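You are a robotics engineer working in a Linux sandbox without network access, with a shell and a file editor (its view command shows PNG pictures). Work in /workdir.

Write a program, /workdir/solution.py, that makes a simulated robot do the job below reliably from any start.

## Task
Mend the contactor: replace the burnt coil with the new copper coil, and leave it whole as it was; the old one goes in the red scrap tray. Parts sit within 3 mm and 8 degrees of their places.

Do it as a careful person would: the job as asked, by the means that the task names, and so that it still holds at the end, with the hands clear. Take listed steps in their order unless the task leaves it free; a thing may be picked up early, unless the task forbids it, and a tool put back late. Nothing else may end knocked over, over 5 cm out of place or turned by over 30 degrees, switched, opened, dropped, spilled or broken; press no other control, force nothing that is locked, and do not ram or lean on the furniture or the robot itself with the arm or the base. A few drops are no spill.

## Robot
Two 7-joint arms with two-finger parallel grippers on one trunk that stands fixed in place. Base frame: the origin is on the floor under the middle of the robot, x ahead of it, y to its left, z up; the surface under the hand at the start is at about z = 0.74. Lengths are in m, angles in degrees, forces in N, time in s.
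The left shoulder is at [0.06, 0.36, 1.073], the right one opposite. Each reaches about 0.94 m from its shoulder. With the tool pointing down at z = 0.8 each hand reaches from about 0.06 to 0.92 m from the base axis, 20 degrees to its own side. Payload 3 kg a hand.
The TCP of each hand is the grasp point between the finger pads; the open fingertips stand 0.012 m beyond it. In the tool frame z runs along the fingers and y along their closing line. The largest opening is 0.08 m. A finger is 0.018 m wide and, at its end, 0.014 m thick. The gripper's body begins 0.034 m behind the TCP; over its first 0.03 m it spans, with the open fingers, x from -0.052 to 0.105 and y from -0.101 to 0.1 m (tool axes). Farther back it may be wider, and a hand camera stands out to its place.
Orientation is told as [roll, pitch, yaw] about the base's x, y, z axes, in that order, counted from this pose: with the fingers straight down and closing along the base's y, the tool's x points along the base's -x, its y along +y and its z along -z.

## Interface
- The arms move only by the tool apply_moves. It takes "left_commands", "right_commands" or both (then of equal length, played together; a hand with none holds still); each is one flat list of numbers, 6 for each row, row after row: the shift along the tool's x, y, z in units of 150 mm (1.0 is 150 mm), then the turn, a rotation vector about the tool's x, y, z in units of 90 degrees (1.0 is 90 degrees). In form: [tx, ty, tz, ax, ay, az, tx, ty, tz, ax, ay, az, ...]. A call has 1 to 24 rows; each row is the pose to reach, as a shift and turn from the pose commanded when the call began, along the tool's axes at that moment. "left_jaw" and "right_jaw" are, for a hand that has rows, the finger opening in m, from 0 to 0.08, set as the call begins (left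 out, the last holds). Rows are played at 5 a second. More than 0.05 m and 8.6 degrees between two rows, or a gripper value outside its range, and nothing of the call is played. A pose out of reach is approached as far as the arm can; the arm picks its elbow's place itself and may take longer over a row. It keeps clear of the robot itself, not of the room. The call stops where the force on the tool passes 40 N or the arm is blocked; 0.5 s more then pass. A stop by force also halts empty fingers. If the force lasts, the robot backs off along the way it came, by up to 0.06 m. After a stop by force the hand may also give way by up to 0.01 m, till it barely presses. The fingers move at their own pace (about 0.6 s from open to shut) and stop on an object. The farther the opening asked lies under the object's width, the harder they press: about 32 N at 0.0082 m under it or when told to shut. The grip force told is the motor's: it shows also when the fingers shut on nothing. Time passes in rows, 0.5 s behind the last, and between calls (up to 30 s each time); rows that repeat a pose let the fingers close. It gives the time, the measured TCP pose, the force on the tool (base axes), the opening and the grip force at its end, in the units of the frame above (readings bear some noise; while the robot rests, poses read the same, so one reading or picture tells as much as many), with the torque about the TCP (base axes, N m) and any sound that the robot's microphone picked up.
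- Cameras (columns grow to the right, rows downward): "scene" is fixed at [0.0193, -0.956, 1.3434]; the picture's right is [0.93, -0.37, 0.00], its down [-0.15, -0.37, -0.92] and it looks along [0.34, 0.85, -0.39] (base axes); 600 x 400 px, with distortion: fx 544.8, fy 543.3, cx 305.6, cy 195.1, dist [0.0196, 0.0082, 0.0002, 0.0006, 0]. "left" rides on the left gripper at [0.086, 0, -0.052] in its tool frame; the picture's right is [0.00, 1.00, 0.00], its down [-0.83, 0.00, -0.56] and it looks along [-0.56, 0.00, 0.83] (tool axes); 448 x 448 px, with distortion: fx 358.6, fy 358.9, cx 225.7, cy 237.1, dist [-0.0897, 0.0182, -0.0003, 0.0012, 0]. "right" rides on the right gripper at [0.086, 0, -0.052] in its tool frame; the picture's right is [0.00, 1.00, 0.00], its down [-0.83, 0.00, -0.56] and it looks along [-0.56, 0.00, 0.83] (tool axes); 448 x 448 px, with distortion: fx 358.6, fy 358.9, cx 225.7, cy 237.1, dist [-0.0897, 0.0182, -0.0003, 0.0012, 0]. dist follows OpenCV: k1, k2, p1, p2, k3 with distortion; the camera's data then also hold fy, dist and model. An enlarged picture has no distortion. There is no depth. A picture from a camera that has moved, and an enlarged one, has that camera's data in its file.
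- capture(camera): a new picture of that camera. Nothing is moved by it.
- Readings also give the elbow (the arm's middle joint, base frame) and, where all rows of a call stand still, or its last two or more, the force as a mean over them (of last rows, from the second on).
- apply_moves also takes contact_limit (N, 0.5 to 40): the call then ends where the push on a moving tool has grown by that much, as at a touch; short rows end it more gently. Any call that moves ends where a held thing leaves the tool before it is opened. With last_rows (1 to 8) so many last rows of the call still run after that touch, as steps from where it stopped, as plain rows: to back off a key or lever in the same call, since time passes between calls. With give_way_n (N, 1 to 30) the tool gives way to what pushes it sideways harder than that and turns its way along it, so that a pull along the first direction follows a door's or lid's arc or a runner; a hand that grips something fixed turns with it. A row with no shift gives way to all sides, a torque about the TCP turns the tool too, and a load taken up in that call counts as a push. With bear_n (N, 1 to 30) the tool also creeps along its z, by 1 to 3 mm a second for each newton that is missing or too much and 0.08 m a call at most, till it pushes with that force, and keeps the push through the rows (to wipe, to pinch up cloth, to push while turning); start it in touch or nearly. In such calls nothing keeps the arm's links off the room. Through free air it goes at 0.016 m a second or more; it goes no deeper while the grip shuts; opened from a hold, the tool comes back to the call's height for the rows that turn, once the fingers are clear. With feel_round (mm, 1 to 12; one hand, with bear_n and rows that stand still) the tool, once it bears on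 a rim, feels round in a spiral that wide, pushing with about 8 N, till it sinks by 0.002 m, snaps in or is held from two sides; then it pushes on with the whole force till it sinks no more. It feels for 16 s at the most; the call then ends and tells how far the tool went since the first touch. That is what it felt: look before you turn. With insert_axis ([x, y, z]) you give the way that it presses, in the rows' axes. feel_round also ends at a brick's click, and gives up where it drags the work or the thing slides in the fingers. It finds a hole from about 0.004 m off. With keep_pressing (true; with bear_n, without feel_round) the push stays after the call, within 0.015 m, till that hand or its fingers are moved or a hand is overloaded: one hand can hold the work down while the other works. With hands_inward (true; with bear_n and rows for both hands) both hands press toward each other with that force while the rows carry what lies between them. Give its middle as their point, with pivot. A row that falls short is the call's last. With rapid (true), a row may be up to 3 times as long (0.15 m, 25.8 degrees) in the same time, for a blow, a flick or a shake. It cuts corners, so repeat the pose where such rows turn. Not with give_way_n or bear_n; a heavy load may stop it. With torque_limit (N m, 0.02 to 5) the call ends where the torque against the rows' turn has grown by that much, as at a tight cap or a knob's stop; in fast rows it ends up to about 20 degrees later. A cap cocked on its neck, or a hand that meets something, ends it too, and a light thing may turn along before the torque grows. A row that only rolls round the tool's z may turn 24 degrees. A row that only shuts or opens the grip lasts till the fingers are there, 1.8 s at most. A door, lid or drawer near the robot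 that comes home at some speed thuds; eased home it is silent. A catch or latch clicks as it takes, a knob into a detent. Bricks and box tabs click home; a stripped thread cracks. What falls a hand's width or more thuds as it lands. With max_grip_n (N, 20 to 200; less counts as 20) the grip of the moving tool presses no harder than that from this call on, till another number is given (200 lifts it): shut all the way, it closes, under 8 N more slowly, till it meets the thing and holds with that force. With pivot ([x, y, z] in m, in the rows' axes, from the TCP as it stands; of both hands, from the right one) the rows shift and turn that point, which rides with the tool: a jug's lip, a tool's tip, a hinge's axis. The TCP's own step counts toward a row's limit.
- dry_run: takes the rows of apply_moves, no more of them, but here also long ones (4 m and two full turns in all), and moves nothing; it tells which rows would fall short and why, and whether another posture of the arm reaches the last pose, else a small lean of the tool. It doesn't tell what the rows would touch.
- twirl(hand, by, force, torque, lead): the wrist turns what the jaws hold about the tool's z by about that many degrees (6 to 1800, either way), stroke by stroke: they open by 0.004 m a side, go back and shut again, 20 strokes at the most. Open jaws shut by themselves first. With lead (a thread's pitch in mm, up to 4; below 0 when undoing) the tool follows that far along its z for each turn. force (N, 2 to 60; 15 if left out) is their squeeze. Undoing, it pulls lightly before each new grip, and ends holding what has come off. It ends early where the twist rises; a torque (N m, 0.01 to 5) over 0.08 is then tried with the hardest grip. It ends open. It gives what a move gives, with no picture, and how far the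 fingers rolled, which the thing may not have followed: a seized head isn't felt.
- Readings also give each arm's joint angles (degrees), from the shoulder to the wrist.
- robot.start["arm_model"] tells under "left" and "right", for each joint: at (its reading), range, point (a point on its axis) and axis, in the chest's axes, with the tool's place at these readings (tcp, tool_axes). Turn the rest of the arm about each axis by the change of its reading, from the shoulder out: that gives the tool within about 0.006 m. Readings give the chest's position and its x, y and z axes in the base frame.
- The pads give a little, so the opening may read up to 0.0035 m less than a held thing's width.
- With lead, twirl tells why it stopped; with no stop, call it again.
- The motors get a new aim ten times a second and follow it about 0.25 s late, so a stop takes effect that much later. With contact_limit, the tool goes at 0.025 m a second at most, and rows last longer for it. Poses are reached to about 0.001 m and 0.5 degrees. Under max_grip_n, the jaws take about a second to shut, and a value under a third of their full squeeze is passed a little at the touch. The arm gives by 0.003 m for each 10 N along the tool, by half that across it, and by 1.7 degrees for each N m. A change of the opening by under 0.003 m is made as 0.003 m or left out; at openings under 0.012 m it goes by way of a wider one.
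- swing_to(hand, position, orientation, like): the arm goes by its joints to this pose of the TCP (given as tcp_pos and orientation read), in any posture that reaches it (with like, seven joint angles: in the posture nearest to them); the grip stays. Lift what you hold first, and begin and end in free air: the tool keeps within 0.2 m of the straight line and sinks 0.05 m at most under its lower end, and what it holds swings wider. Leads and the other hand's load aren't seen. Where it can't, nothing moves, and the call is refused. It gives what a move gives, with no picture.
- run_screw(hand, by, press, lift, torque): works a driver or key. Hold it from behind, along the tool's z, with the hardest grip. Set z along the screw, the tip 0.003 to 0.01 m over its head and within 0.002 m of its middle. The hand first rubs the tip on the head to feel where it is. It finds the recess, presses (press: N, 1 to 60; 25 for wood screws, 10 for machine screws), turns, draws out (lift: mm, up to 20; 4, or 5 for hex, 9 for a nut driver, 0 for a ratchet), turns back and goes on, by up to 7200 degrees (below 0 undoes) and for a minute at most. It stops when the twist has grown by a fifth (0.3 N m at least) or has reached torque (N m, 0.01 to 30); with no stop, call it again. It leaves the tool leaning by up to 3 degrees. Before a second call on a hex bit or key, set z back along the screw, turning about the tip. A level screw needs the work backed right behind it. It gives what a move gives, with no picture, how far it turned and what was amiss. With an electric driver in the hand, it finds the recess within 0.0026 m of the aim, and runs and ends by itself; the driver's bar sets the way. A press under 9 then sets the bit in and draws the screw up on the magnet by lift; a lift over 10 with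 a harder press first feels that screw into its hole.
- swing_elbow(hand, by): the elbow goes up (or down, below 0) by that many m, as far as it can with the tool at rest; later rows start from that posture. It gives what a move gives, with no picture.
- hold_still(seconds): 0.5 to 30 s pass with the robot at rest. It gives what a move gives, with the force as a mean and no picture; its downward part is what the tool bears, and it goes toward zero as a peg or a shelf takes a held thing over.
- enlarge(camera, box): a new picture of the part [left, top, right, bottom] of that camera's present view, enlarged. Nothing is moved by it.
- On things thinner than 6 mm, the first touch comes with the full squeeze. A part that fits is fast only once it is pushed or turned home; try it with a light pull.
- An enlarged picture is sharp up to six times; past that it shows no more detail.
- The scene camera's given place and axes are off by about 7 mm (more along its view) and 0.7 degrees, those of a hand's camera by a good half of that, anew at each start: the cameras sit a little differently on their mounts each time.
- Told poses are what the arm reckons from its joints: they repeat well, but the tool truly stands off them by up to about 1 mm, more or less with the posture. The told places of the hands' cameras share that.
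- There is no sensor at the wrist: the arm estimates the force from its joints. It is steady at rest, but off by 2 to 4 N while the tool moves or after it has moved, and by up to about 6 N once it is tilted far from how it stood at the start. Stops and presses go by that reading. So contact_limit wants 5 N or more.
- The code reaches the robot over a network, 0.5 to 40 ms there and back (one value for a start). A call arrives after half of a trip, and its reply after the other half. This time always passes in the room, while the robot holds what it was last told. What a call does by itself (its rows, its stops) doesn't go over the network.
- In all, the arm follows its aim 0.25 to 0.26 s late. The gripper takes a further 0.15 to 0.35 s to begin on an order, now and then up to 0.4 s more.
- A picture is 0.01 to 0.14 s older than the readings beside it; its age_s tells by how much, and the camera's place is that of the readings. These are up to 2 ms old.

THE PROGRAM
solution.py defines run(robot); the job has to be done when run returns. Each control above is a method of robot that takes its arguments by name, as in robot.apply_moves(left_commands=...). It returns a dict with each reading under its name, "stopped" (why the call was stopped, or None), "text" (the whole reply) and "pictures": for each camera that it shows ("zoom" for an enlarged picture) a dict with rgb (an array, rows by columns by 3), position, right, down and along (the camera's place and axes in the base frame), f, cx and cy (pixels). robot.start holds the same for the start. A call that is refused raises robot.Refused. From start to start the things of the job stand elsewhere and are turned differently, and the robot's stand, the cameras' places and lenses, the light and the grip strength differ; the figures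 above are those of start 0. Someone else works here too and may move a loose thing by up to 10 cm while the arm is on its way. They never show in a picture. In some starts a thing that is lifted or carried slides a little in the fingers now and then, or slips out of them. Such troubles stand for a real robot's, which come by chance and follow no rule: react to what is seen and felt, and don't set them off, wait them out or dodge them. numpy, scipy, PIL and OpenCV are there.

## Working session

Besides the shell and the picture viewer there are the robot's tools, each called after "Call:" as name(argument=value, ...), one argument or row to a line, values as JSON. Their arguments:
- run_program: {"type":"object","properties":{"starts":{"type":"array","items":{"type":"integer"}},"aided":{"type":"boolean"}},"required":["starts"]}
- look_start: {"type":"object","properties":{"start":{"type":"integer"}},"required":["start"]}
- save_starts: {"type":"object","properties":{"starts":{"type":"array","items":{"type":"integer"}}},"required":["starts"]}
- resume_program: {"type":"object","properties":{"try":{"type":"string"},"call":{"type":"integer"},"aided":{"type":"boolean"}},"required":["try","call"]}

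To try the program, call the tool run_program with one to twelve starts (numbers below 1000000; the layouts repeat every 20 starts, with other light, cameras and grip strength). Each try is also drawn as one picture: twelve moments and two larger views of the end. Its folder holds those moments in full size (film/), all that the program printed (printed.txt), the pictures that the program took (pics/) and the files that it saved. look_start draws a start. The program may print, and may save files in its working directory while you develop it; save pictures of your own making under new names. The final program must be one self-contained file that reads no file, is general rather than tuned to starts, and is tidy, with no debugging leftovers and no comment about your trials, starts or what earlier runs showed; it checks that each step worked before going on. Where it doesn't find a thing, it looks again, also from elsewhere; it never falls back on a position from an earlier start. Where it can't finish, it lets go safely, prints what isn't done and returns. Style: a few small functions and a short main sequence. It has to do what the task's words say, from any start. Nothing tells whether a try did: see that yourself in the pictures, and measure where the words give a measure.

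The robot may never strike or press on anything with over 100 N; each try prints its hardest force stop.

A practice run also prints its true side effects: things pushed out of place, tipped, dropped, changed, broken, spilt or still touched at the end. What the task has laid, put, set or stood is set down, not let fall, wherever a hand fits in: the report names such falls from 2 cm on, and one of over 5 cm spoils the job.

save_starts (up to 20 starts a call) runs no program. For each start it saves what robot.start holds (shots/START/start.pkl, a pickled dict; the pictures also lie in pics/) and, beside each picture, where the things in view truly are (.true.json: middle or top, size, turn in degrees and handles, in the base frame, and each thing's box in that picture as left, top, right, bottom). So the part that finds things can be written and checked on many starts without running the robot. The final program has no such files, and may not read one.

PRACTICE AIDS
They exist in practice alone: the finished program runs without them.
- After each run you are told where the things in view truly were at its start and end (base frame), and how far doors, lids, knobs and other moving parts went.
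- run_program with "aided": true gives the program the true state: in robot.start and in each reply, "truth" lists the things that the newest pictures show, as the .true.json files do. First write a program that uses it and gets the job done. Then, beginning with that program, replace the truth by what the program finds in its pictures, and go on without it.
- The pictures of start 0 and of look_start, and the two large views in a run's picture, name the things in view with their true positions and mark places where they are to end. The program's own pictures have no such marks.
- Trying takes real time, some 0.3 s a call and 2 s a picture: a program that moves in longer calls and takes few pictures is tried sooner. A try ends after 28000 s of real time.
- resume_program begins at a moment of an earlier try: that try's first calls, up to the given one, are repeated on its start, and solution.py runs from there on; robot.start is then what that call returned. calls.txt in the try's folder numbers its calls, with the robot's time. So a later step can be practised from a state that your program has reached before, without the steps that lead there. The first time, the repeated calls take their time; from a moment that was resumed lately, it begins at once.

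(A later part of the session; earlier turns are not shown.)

View /workdir/pics/m.png

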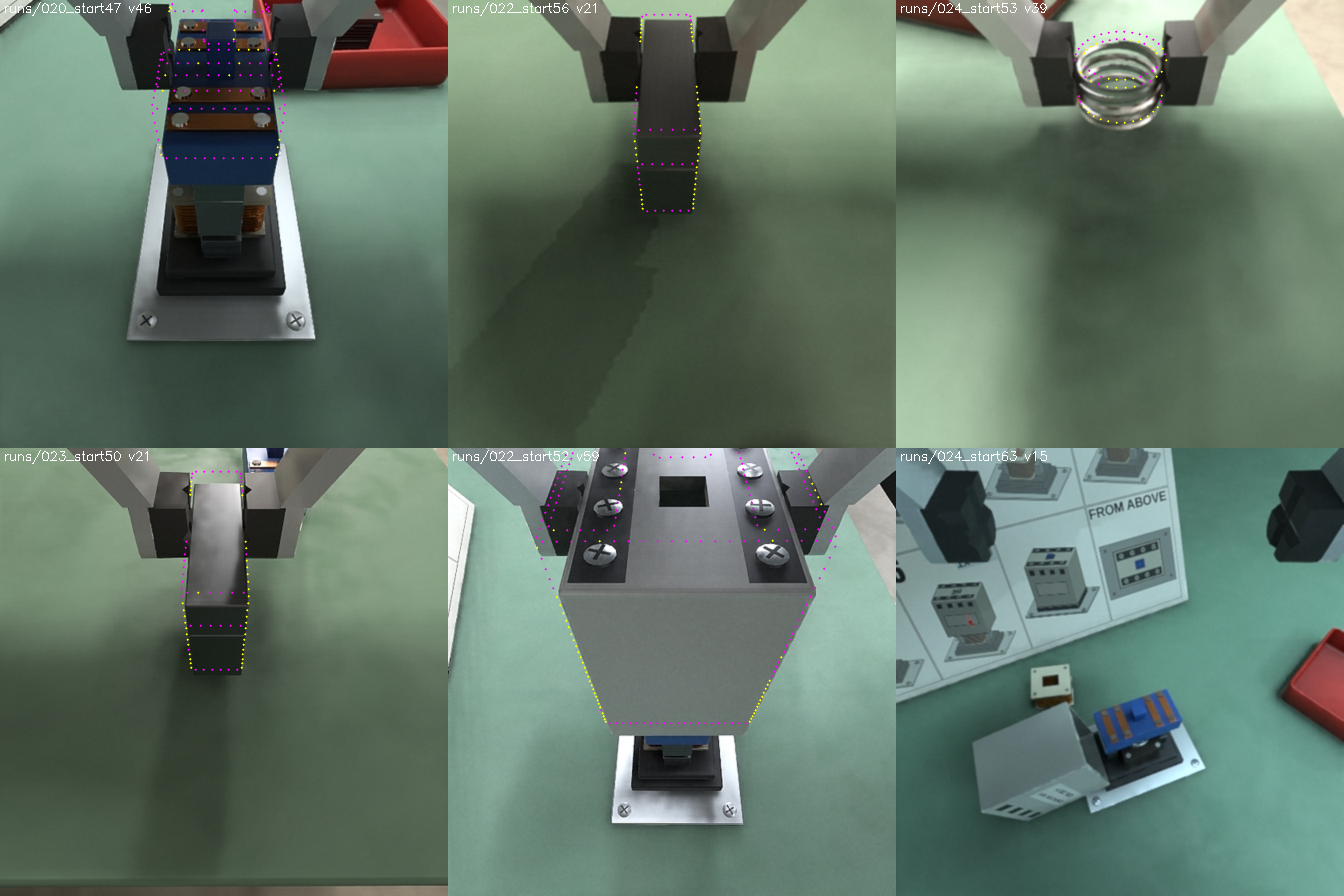

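```bash
cd /workdir && ls && wc -l src/*.py && cat build.sh && cat src/d_job.py
```

```text
aided1.py
build.sh
cal.pkl
core.py
crop.py
cut.sh
ed.py
exp8.py
hand.py
lib0.py
lib1.py
meas.py
mont.py
off.py
pics
pk.py
pk2.py
rep.sh
runs
shots
show_truth.py
solution.py
src
start0
stats.py
stats2.py
sv.py
t_chart.py
t_plan.py
t_rel.py
t_spr.py
t_spr2.py
t_spr3.py
t_why.py
tv.py
tv2.py
tv3.py
tv4.py
ver.py
x_drop.py
x_drop2.py
  204 src/a_model.py
  249 src/b_see.py
  200 src/c_plan.py
  552 src/d_job.py
   73 src/z_dev.py
 1278 total
#!/bin/bash
cd /workdir; cat src/a_model.py src/b_see.py src/c_plan.py src/d_job.py > core.py
if [ "$1" = final ]; then cp core.py solution.py; else cat core.py src/z_dev.py $1 > solution.py; fi
python -c "import ast;ast.parse(open('solution.py').read())" && wc -l core.py

# ---------------------------------------------------------------- moving

class Arm:
    """One arm: its last readings, and the pose that it is commanded to."""

    def __init__(self, robot, side):
        self.robot, self.side, self.heard = robot, side, ""
        self.read(robot.start)
        self.aim, self.doubt = self.pose, 1

    def read(self, reply):
        self.pose = frame(reply[self.side + "_tcp_pos"]) @ DOWN
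        self.pose = moved(self.pose, turn=Rotation.from_euler("xyz", reply[self.side + "_orientation"], True).as_rotvec(True))
        self.gap, self.joints = reply[self.side + "_finger_gap"], reply[self.side + "_joint angles"]
        self.heard += str(reply.get("heard", ""))

    def play(self, poses, jaw=None, **options):
        """Moves through the poses. Tells why it did not get to the last one, or None if it did."""
        for first in range(0, len(poses), 24):
            batch = poses[first:first + 24]
            rows = [np.r_[(inv(self.aim) @ pose)[:3, 3] / 0.15, turn_between(self.aim, pose) @ self.aim[:3, :3] / 90] for pose in batch]
            orders = {self.side + "_commands": np.ravel(rows).tolist(), **options}
            if jaw is not None:
                orders[self.side + "_jaw"] = min(float(jaw), 0.08)
            reply = self.robot.apply_moves(**orders)
            self.read(reply)
            if reply["stopped"] or "bear_n" in options or differ(self.pose, batch[-1], 0.004, 2.5):
                self.aim, self.doubt = self.pose, 1
                return reply["stopped"] or "the arm fell short"
            share = self.doubt / (1 + self.doubt)
            self.aim = moved(batch[-1], share * (self.pose - batch[-1])[:3, 3], share * turn_between(batch[-1], self.pose))
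            self.doubt = share + 0.005
        return None

    def go(self, *goals, step=0.02, wait=0, **options):
        """Moves in straight lines from goal to goal, then waits for so many rows."""
        poses, start = [], self.aim
        for goal in goals:
            shift, turn = (goal - start)[:3, 3], turn_between(start, goal)
            count = int(max(norm(shift) / step, norm(turn) / 8)) + 1
            poses += [moved(start, shift * k / count, turn * k / count) for k in range(1, count + 1)]
            start = goal
        return self.play(poses + [start] * wait, **options)

    def keep_elbow_up(self):
        if abs(self.joints[2]) > 60:
            self.read(self.robot.swing_elbow(hand=self.side, by=0.3))
            self.aim, self.doubt = self.pose, 1


# ---------------------------------------------------------------- the job

SURVEY = [(0.42, 0.3, 15), (0.42, 0.1, 0), (0.42, -0.05, -15)]      # x, y and heading of the first looks
FURTHER = [(0.45, 0.42, 35), (0.55, 0.15, 0), (0.4, -0.2, -35)]
NUDGES = [(0, 0), (0, 0.8), (0, -0.8), (0.8, 0), (-0.8, 0), (0.9, 0.9), (-0.9, -0.9), (-0.9, 0.9), (0.9, -0.9),
          (0, 1.7), (0, -1.7), (1.7, 0), (-1.7, 0)]                 # mm


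class Job:
    def __init__(self, robot):
        self.robot, self.arm, self.reach = robot, Arm(robot, "left"), Reach(robot.start)
        self.base, self.tray, self.burnt, self.parts = make_things()
        self.hood = self.parts[-1]
        self.things = [self.base, self.tray, self.burnt, *self.parts]
        self.mount, self.tint, self.chart = np.eye(4), None, None
        self.held, self.grip = None, None
        self.snapped, self.tipped, self.misfits = True, False, 0
        self.failed_grips, self.failed_places = collections.Counter(), []

    def others(self, thing=None):
        return [t for t in self.things if t.pose is not None and t is not thing and t is not self.held]

    def room(self, points):
        """How far these points are from where the bare bench ends."""
        return self.chart.at(self.chart.room, points)

    # ---- getting about

    def go(self, *goals, **options):
        stop = self.arm.go(*goals, **options)
        self.check_grip()
        if stop:
            raise Mishap(stop)

    def check_grip(self):
        if self.held:
            self.held.pose = self.arm.pose @ inv(self.grip.tool)
            if abs(self.arm.gap - self.grip.width) > 0.005:
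                lost, self.held = self.held, None
                self.doubt_near(lost)
                raise Mishap(f"the {lost.name} is not in the fingers")

    def doubt_near(self, part):
        for thing in self.others(self.base):
            if norm((thing.pose - part.pose)[:2, 3]) < 0.06 + thing.radius:
                thing.sure = False

    def lifted(self, tools):
        """How high these tool poses have to be for the hand and its load to pass over everything."""
        load = None
        if self.held:
            load = carried(inv(self.grip.tool), np.vstack([skin(solid, 0.006) for solid in self.held.solids]))
        room = Ground(self.chart, self.others()).headroom(tools, self.arm.gap, load)
        return tools[..., 2, 3] - room + (0.012 if self.held else 0.025)

    def travel(self, goal, **options):
        """Goes to the goal, or as near over it as is clear. A load is kept low, the empty hand high."""
        self.arm.keep_elbow_up()
        path = self.reach.line(self.arm.aim, goal)
        floor = min(path[0, 2, 3], path[-1, 2, 3])
        if not self.held and norm((goal - path[0])[:2, 3]) > 0.03:
            floor = max(floor, BENCH + 0.12)
        heights, apart = self.lifted(path).clip(floor), abs(np.arange(len(path)) - np.arange(len(path))[:, None])
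        path[:, 2, 3] = (heights - 0.018 * (apart - 1).clip(0)).max(1)
        end = moved(goal, UP * max(0, self.lifted(goal) - goal[2, 3]))
        if path[0, 2, 3] > self.arm.aim[2, 3] + 0.003:
            self.go(path[0], step=0.012 if self.held else 0.03)
        self.go(*(path if self.held else path[::2]), path[-1], end, step=0.025 if self.held else 0.045, wait=1, **options)

    # ---- looking

    def look(self):
        riders = [(fingers(self.arm.gap), self.arm.pose)] + placed([self.held] if self.held else [])
        picture = self.robot.enlarge(camera="left", box=[0, 0, 448, 448])["pictures"]["zoom"]
        view = View(picture, self.mount, riders)
        if self.tint is None:
            tints = view.tint[(view.tint[..., 0] < -0.08) & (view.tint[..., 1] < -0.05)]
            self.tint = np.median(tints, 0)
        view.sort_colours(self.tint)
        return view

    def survey(self, stations):
        views = []
        for x, y, heading in stations:
            station = moved(moved(DOWN, (x, y, 1.15), (0, 12, 0)), turn=UP * heading)
            if self.chart:
                self.travel(station)
            else:
                self.go(moved(self.arm.aim, UP * (1.15 - self.arm.aim[2, 3])), station, step=0.045, wait=1)
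            views.append(self.look())
        return views

    def look_at(self, point, headings, distance):
        """Pictures of a point, taken with about these headings and from at least that far, as far as the arm can."""
        ground, views = Ground(self.chart, self.others()), []
        for heading in headings:
            for far, turn in itertools.product((1, 1.3, 1.7, 2.2), (0, -20, 20, -45, 45, -90, 90)):
                back = far * distance * np.array([0.56, 0, -0.83]) - (0.086, 0, -0.052)
                tool = moved(DOWN, point, UP * (heading + turn)) @ frame(back)
                if ground.headroom(tool, 0.08) > 0.025 and self.reach.posture(tool) is not None:
                    self.travel(tool, jaw=None if self.held else 0.08)
                    views.append(self.look())
                    break
        return views or self.survey([(0.42, point[1], 0)])

    def heading(self):
        return np.degrees(np.arctan2(-self.arm.aim[0, 1], self.arm.aim[1, 1]))

    def lying_at(self, thing, views, point, rests, slack=RESTING):
        """The best match for a thing that lies on the bench near a point."""
        shapes = [shape for rest in rests for shape in spun(rest, range(0, 180 if abs(rest[2, 2]) > 0.99 else 360, 6))]
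        places = np.r_[point[:2], BENCH] + lattice((0.026, 0.026, 0), 0.002)
        others = self.others(thing)
        return fit(thing, views, search(thing, views, shapes, places, others, 2 + 2 * len(rests)), slack, others)

    def sightings(self, thing, views, rests):
        """Where a thing may lie, by pictures from afar, the likeliest first."""
        points = [(view, point) for view in views for point in blobs(thing, view, self.others(thing), 3)]
        matches = [self.lying_at(thing, [view], point, rests, (9, 9, 4, 0.1, 0.1, 9)) for view, point in points]
        if self.chart:
            highest = BENCH + 0.02 + (2 * thing.radius if thing.pose is None else 0)
            matches = [match for match in matches if self.chart.at(self.chart.hills, match.pose[:3, 3]) < highest]
        return sorted(matches, key=lambda match: (not seen(match), -match.support))

    def inspect(self, thing, point):
        """The best match for a thing near a point, from two close pictures, whichever way it lies."""
        middle = self.reach.bearing(frame(point)) - 45
        turn = -70 if (self.heading() - middle + 180) % 360 > 180 else 70
        views = self.look_at(point, (self.heading(), self.heading() + turn), 0.12 + 1.8 * thing.radius)
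        others = self.others(thing)
        match = self.lying_at(thing, views, point, thing.rests)
        if thing.pose is not None:
            match = best([match, fit(thing, views, [thing.pose, self.seat(thing)], RESTING, others)])
        free = min([norm(point[:2] - t.pose[:2, 3]) - t.radius for t in others] + [self.room(point) if thing.pose is not None else 1])
        if thing is self.tray or free > thing.radius + 0.02:
            return match
        askew = [fit(thing, views, [match.pose], FREE, others)]
        if not (askew[0].coloured and askew[0].share > 0.68):
            places = np.r_[point[:2], BENCH + 0.05] + lattice((0.036, 0.036, 0.048), 0.003)
            askew += [fit(thing, views, [guess], FREE, others) for guess in search(thing, views, TUMBLES, places, others, 20)]
        needed = match.support + 0.12 * abs(match.support) if match.coloured else 0
        return best([match] + [other for other in askew if other.support > needed and self.propped(thing, other.pose)])

    def propped(self, thing, pose):
        """Whether a thing can lie so: not sunk into the bench, and touching something else."""
        points = carried(pose, np.vstack([skin(solid, 0.004) for solid in thing.solids]))
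        gaps = [self.room(points).min()]
        for solids, place in placed(self.others(thing)):
            inside = carried(inv(place), points)[:, None]
            gaps.append(norm(np.maximum(solids[:, 0] - inside, inside - solids[:, 1]).clip(0), axis=2).min())
        return min(gaps) < 0.004 and points[:, 2].min() > BENCH - 0.003

    def find(self, thing, views=()):
        """Finds a thing: where it was last, then round about, then anywhere on the bench."""
        last, tried, close = thing.pose, [], []
        looks = [lambda: views or self.look_at(np.r_[last[:2, 3], BENCH], [self.heading()], 0.33),
                 lambda: self.survey(SURVEY), lambda: self.survey(FURTHER)]
        for look, least in zip(looks, (0.5, 0.46, 0.42)):
            wide = look()
            matches = self.sightings(thing, wide, thing.rests)
            stayed = [] if last is None else [fit(thing, wide, [last], STAYED, self.others(thing))]
            points = [match.pose[:3, 3] for match in stayed + matches if seen(match)][:3]
            if last is not None:
                points += [last[:3, 3], np.r_[self.base.pose[:2, 3], BENCH + 0.04]]
            for point in points + [match.pose[:3, 3] for match in matches[:2]]:
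                if all(norm(point[:2] - other[:2]) > 0.02 for other in tried):
                    tried.append(point)
                    close.append(self.inspect(thing, point))
                good = [match for match in close if seen(match, least) and (last is None or self.room(match.pose[:3, 3]))]
                if good:
                    thing.pose, thing.sure = thing.nearest(best(good).pose, np.eye(4) if last is None else last), True
                    return
        raise Stuck(f"the {thing.name} is nowhere to be seen")

    def track(self, thing, view):
        """Brings a thing's pose up to date from a picture; a mishap if it is no longer about there."""
        match = follow(thing, view, self.others(thing), (0.008, 0.008, 0), UP * (not thing.wire), RESTING)
        if match.share < 0.42:
            thing.sure = False
            raise Mishap(f"the {thing.name} is not where it was")
        thing.pose, thing.sure = match.pose, True

    def get_bearings(self):
        """Charts the bench, finds the things, and learns how the camera sits by looking at the contactor from all round."""
        whole = closed_contactor(self.base, self.hood)
        views, matches = [], []
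        for stations in (SURVEY, FURTHER):
            if not any(seen(match, 0.6) for match in matches):
                views += self.survey(stations)
                matches = self.sightings(whole, views, whole.rests)
        if not any(seen(match, 0.6) for match in matches):
            raise Stuck("the contactor is nowhere to be seen")
        whole.pose = moved(matches[0].pose, UP * (BENCH + whole.half[2] - matches[0].pose[2, 3]))
        self.put_together(whole)
        self.chart = Chart(views, self.others(), whole.pose[:2, 3])
        looks = {}
        middle = self.reach.bearing(whole.pose) - 45
        for source in views + [middle + turn for turn in (120, 40, -120, -40)]:
            view = source if source in views else self.look_at(whole.pose[:3, 3], [source], 0.2)[0]
            shapes = spun(moved(whole.pose, -whole.pose[:3, 3]), (-3, 0, 3))
            guesses = search(whole, [view], shapes, whole.pose[:3, 3] + lattice((0.024, 0.024, 0.012), 0.0015), [], 2)
            match = fit(whole, [view], [whole.pose, *guesses], (9, 9, 9, 1, 1, 3), [])
            if match.share > 0.6:
                looks[view] = view.project(carried(match.pose, whole.corners))
                self.mount[:], whole.pose = solve_mount(whole, looks)
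        if sum(view not in views for view in looks) < 3:
            raise Stuck("the contactor could not be measured")
        self.put_together(whole)
        for thing in (self.tray, self.parts[0]):
            self.find(thing, views)
        self.chart = Chart(views, self.others(), whole.pose[:2, 3])

    def put_together(self, whole):
        self.base.pose = moved(whole.pose, UP * (self.base.half[2] - whole.half[2]))
        for part in (self.burnt, *self.parts[1:]):
            part.pose, part.sure = self.seat(part), True

    # ---- where things are to go

    def seat(self, part):
        return moved(self.base.pose, UP * (part.seat - self.base.half[2]))

    def guided_seat(self, part):
        """A part's seat, allowing for the play of the part that guides it."""
        coil, _, core, carrier, _ = self.parts
        guide = {core: coil, carrier: core}.get(part)
        if guide is None or not self.seated(guide):
            return self.seat(part)
        return moved(self.seat(part), 0.6 * (guide.pose - self.seat(guide))[:3, 3] * (1, 1, 0))

    def seated(self, part):
        seat, limit = self.seat(part), 0.0016 if part.wire else 0.002
        if part.wire:
            return norm((part.pose - seat)[:3, 3]) < limit and abs(part.pose[2, 2]) > 0.995
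        return not (differ(part.pose, seat, limit, 4) and differ(part.pose, seat @ HALF_TURN, limit, 4))

    def on_base(self, part):
        """Whether a part sits in the contactor, or lies on or against it."""
        x, y, _ = (inv(self.base.pose) @ part.pose)[:3, 3]
        return abs(x) < 0.05 and abs(y) < 0.04

    def stack(self, parts):
        """Those of the parts that are on the base, from the bottom up."""
        return sorted(filter(self.on_base, parts), key=lambda p: p.pose[2, 3] + (0.04 if p is self.hood else 0))

    def scrapped(self):
        inside = abs(carried(inv(self.tray.pose) @ self.burnt.pose, self.burnt.corners)[:, :2]) < self.tray.half[:2]
        return self.held is not self.burnt and inside.all() and self.burnt.pose[2, 3] < BENCH + 0.03

    def tray_places(self):
        """Places for the burnt coil on the tray's floor, the middle first, with the side down that is down now."""
        down = -self.burnt.pose[2, :3]
        rest = self.burnt.resting(np.sign(down) * (abs(down) == abs(down).max()))
        spots = carried(self.tray.pose, lattice((0.02, 0.03, 0), 0.01) + UP * (0.004 - self.tray.half[2]))
        turns = turn_between(rest, self.burnt.pose)[2] + np.array([0, 30, -30, 60, -60, 90, -90, 180])
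        return [moved(rest, spot, UP * turn)
                for spot in sorted(spots, key=lambda spot: norm(spot - self.tray.pose[:3, 3])) for turn in turns]

    def bench_places(self, part, rest, shunned):
        """Places to lay a part: well clear of the other things and the bench's edges, in easy reach, and near."""
        spots = np.r_[self.base.pose[:2, 3], BENCH] + lattice((0.3, 0.39, 0), 0.015)
        out = norm(spots[:, :2] - self.reach.shoulder, axis=1)
        rooms = [np.ones(len(spots)), (self.room(spots) - part.radius) / 0.06, (out - 0.33) / 0.11, (0.76 - out) / 0.1]
        for other in self.others(part):
            wanted = 0.22 if other is shunned else 0.09 if self.hood in (part, other) else 0.045
            rooms.append((norm(spots[:, :2] - other.pose[:2, 3], axis=1) - part.radius - other.radius) / wanted)
        rooms += [norm(spots[:, :2] - place[:2, 3], axis=1) / 0.12 for place in self.failed_places]
        room = np.min(rooms, 0)
        merit = room - 0.5 * norm(spots[:, :2] - part.pose[:2, 3], axis=1)
        order = [k for k in np.argsort(-merit)[:150] if room[k] > 0.2]
        yaw = turn_between(rest, part.pose)[2] if tilt(part.pose) > 45 else np.degrees(np.arctan2(part.pose[1, 0], part.pose[0, 0]))
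        places = [(abs(turn) / 1500 - merit[k], k, turn) for k in order for turn in range(-150, 181, 30)]
        return [moved(rest, spots[k], UP * (yaw + turn)) for _, k, turn in sorted(places)]

    def plan(self, part, where, without=(), shunned=None):
        """The grip to take and the pose to put the part in: where it is to go, or else on the bench on its way there."""
        ground = Ground(self.chart, [other for other in self.others(part) if other not in without])

        def works(pose, grip):
            return level(pose @ grip.tool) and ground.clears(pose @ grip.tool, grip) and self.reach.works_at(pose @ grip.tool)

        def first_place(places, grip, onward):
            clear = ground.clears(np.array(places) @ grip.tool, grip) if places else []
            return next((place for place in itertools.islice(itertools.compress(places, clear), 200)
                         if works(place, grip) and any(works(place, after) for after in onward)
                         and (grip.fits or self.reach.passes(part.pose @ grip.tool, place @ grip.tool))), None)

        def choices(allowed):
            if self.held:
                return [self.grip for grip in allowed if grip.number == self.grip.number]
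            ranked = sorted(allowed, key=lambda grip: grip.cost + abs(self.reach.twist(part.pose @ grip.tool)) / 100)
            return itertools.islice((g for g in ranked if self.failed_grips[g.number] < 3 and works(part.pose, g)), 25)

        seats = spun(self.guided_seat(part), range(0, 360, 360 if part is self.hood else 30 if part.wire else 180))
        routes = []
        if where == "seat":
            fitting = stages(part)[0][2]
            if not self.held and not any(works(seat, grip) for seat in seats for grip in fitting):
                return None
            routes += [(fitting, lambda seat=seat: [seat], None) for seat in seats]
        elif where == "tray":
            routes.append((grips(part), self.tray_places, None))
        for rest, able, onward in stages(part):
            if part is self.hood and rest is part.rests[0]:
                onward = [grip for grip in onward if self.reach.works_at(seats[0] @ grip.tool)]
            routes.append((able, functools.partial(self.bench_places, part, rest, shunned), onward[:12]))
        for allowed, places, onward in routes:
            places = places()
            for grip in choices(allowed):
                place = first_place(places, grip, onward or [grip])
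                if place is not None:
                    return grip, place, "bench" if onward else where
        return None

    # ---- handling

    def take(self, part, grip):
        self.travel(moved(part.pose @ grip.tool, 0.06 * UP), jaw=opening(grip))
        for above in (0.06, 0):
            before = part.pose
            self.track(part, self.look())
            if differ(before, part.pose, 0.004 if above else 0.002, 180 if part.wire else 4):
                raise Mishap(f"the {part.name} has moved")
            if above:
                tool = part.pose @ grip.tool
                across = tool[:3, 1] * tool[2, 1]
                self.go(moved(tool, 0.035 * (UP - across)))
                self.arm.go(tool, step=0.005, wait=1, contact_limit=7)
                if differ(self.arm.pose, tool, 0.0025, 3):
                    self.doubt_near(part)
                    raise Mishap(f"something is in the way of the fingers at the {part.name}")
        self.arm.go(jaw=0, wait=7, max_grip_n=part.squeeze)
        in_hand = inv(self.arm.pose) @ part.pose
        nominal = inv(grip.tool)
        self.held, self.grip = part, grip._replace(tool=inv(moved(nominal, (in_hand - nominal)[:3, 3] * (1, 0, 1))))
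        self.snapped &= part is not self.hood
        self.tipped = tilt(part.pose) > 45
        self.check_grip()

    def feel_grip(self, view):
        """Sees how the held part lies in the fingers."""
        axes = self.arm.pose[:3, :3]
        match = follow(self.held, view, [], (0.008, 0, 0.008), axes[:, 1], GRIPPED, axes)
        if match.share > 0.5:
            self.held.pose, self.grip = match.pose, self.grip._replace(tool=inv(match.pose) @ self.arm.pose)

    def lower(self, place, force=6):
        """Lowers the held part till it touches, and tells how far over its place it then is."""
        tool = place @ self.grip.tool
        self.go(moved(tool, UP * max(self.arm.aim[2, 3] - tool[2, 3], 0)))
        self.arm.go(moved(tool, -0.0005 * UP), step=0.003, wait=1, contact_limit=force)
        self.check_grip()
        return (self.held.pose - place)[2, 3]

    def insert(self, place):
        """Lowers the held part into its seat; where it catches, lifts it a little and tries close by."""
        short = self.lower(place)
        for nudge in NUDGES:
            if short < 0.002:
                break
            self.go(moved(self.arm.aim, 0.004 * UP), wait=1)
            self.feel_grip(self.look())
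            short = self.lower(place @ frame(MM * np.r_[nudge, 0]), 10)
        return short

    def let_go(self):
        self.held = None
        self.arm.go(jaw=self.arm.gap + 0.001, wait=3)
        self.arm.go(jaw=opening(self.grip), wait=4)
        self.arm.go(moved(self.arm.aim, 0.06 * UP), step=0.015, wait=1)

    def put(self, place, where):
        part = self.held
        self.travel(place @ self.grip.tool)
        view = self.look()
        self.feel_grip(view)
        if where == "tray":
            before = self.tray.pose
            self.track(self.tray, view)
            place = self.tray.pose @ inv(before) @ place
        self.arm.heard = ""
        short = self.insert(place) if where == "seat" else self.lower(place)
        if short > (0.002 if where == "seat" else 0.005):
            self.misfits += 1
            self.failed_places += [place] * (where == "bench")
            self.doubt_near(part)
            raise Mishap(f"the {part.name} stops {short / MM:.0f} mm over its place")
        if where == "seat" and part is self.hood:
            self.press_home()
        doubtful = where == "bench" and tilt(place) < 45 and (self.tipped or self.misfits)
        self.misfits = 0
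        self.let_go()
        part.pose = moved(place, (part.pose - place)[:3, 3] * (1, 1, 0))
        self.track(part, self.look())
        part.sure = not doubtful

    def press_home(self):
        for force in (15, 24, 30):
            self.arm.go(wait=6, bear_n=force)
            if "snap" in self.arm.heard:
                self.snapped = True
                return

    # ---- what to do next

    def next_move(self):
        """The part to move next and where to, or None when all is done."""
        if self.held:
            part = self.held
        elif not self.scrapped():
            part = self.burnt
        else:
            part = next((p for p in self.parts if not self.seated(p) or (p is self.hood and not self.snapped)), None)
        if part is None:
            return None
        later = self.parts if part is self.burnt else self.parts[self.parts.index(part) + 1:]
        in_the_way = [p for p in later if self.on_base(p)]
        if in_the_way and not self.held:
            return max(in_the_way, key=lambda p: carried(p.pose, p.corners)[:, 2].max() + (0.01 if p is self.hood else 0)), "bench"
        if part is self.burnt:
            return part, "tray"
        ready = self.scrapped() and all(self.seated(p) for p in self.parts[:self.parts.index(part)])
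        return part, "seat" if ready and not in_the_way and self.misfits < 2 else "bench"

    def in_doubt(self):
        """A thing whose place is not sure and that can be seen: of those in the contactor, only the topmost."""
        covered = self.stack(self.others(self.base))[:-1]
        doubted = [t for t in self.others(self.base) if not t.sure and t not in covered]
        if self.held:
            return self.tray if self.tray in doubted and self.held is self.burnt else None
        return min(doubted, key=lambda t: norm((t.pose - self.arm.pose)[:3, 3]), default=None)

    def carry_out(self, part, where, shunned=None):
        """Takes a part toward its goal; where it is hemmed in, the parts that hinder it go out of the way first."""
        for _ in range(4):
            plan = self.plan(part, where, shunned=shunned)
            if plan:
                grip, place, where = plan
                if not self.held:
                    self.failed_grips[grip.number] += 1
                    self.take(part, grip)
                    self.failed_grips.clear()
                return self.put(place, where)
            hindrance = None if self.held or shunned else self.hindrance(part, where)
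            if hindrance is None:
                break
            self.carry_out(hindrance, "bench", part)
        raise Stuck(f"there is no way to take the {part.name} to the {where}")

    def hindrance(self, part, where):
        """The part to move so that the hand gets at this one: a loose one, the nearest first, or the top of the stack."""
        movable = [p for p in self.parts if p is not part]
        stack = self.stack(movable)[::-1]
        movable = sorted(set(movable) - set(stack), key=lambda p: norm((p.pose - part.pose)[:2, 3])) + stack
        for count, last in enumerate(movable, 1):
            if self.plan(part, where, movable[:count]):
                return stack[0] if last in stack else last
        return None

    def step(self):
        """Does the next thing that is to be done; tells whether there was one."""
        thing = self.in_doubt()
        if thing:
            self.find(thing)
            return True
        move = self.next_move()
        if move:
            self.carry_out(*move)
            return True
        view = self.look_at(self.burnt.pose[:3, 3], [self.heading()], 0.25)[0]
        self.track(self.tray, view)
        self.track(self.burnt, view)
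        return not self.scrapped()

    def hands_clear(self):
        if self.held:
            self.lower(moved(self.held.pose, -0.15 * UP))
            self.let_go()
        self.arm.go(moved(self.arm.aim, UP * max(0, 1.0 - self.arm.aim[2, 3])), step=0.04)


def run(robot):
    spare = Arm(robot, "right")
    spare.go(moved(spare.aim, UP * (1.13 - spare.aim[2, 3])), moved(DOWN, (0.35, -0.45, 1.13)), step=0.045)
    job = Job(robot)
    try:
        job.get_bearings()
        for _ in range(60):
            try:
                if not job.step():
                    print("The contactor is mended and the burnt coil is in the scrap tray.")
                    break
            except Mishap as mishap:
                print(f"Trying again: {mishap}.")
                if not job.held:
                    job.arm.go(jaw=max(job.arm.gap, opening(job.grip)) if job.grip else 0.08, wait=2)
        else:
            raise Stuck("too many tries")
    except (Stuck, Mishap, robot.Refused) as reason:
        print(f"Not finished: {reason}.")
    job.hands_clear()
```

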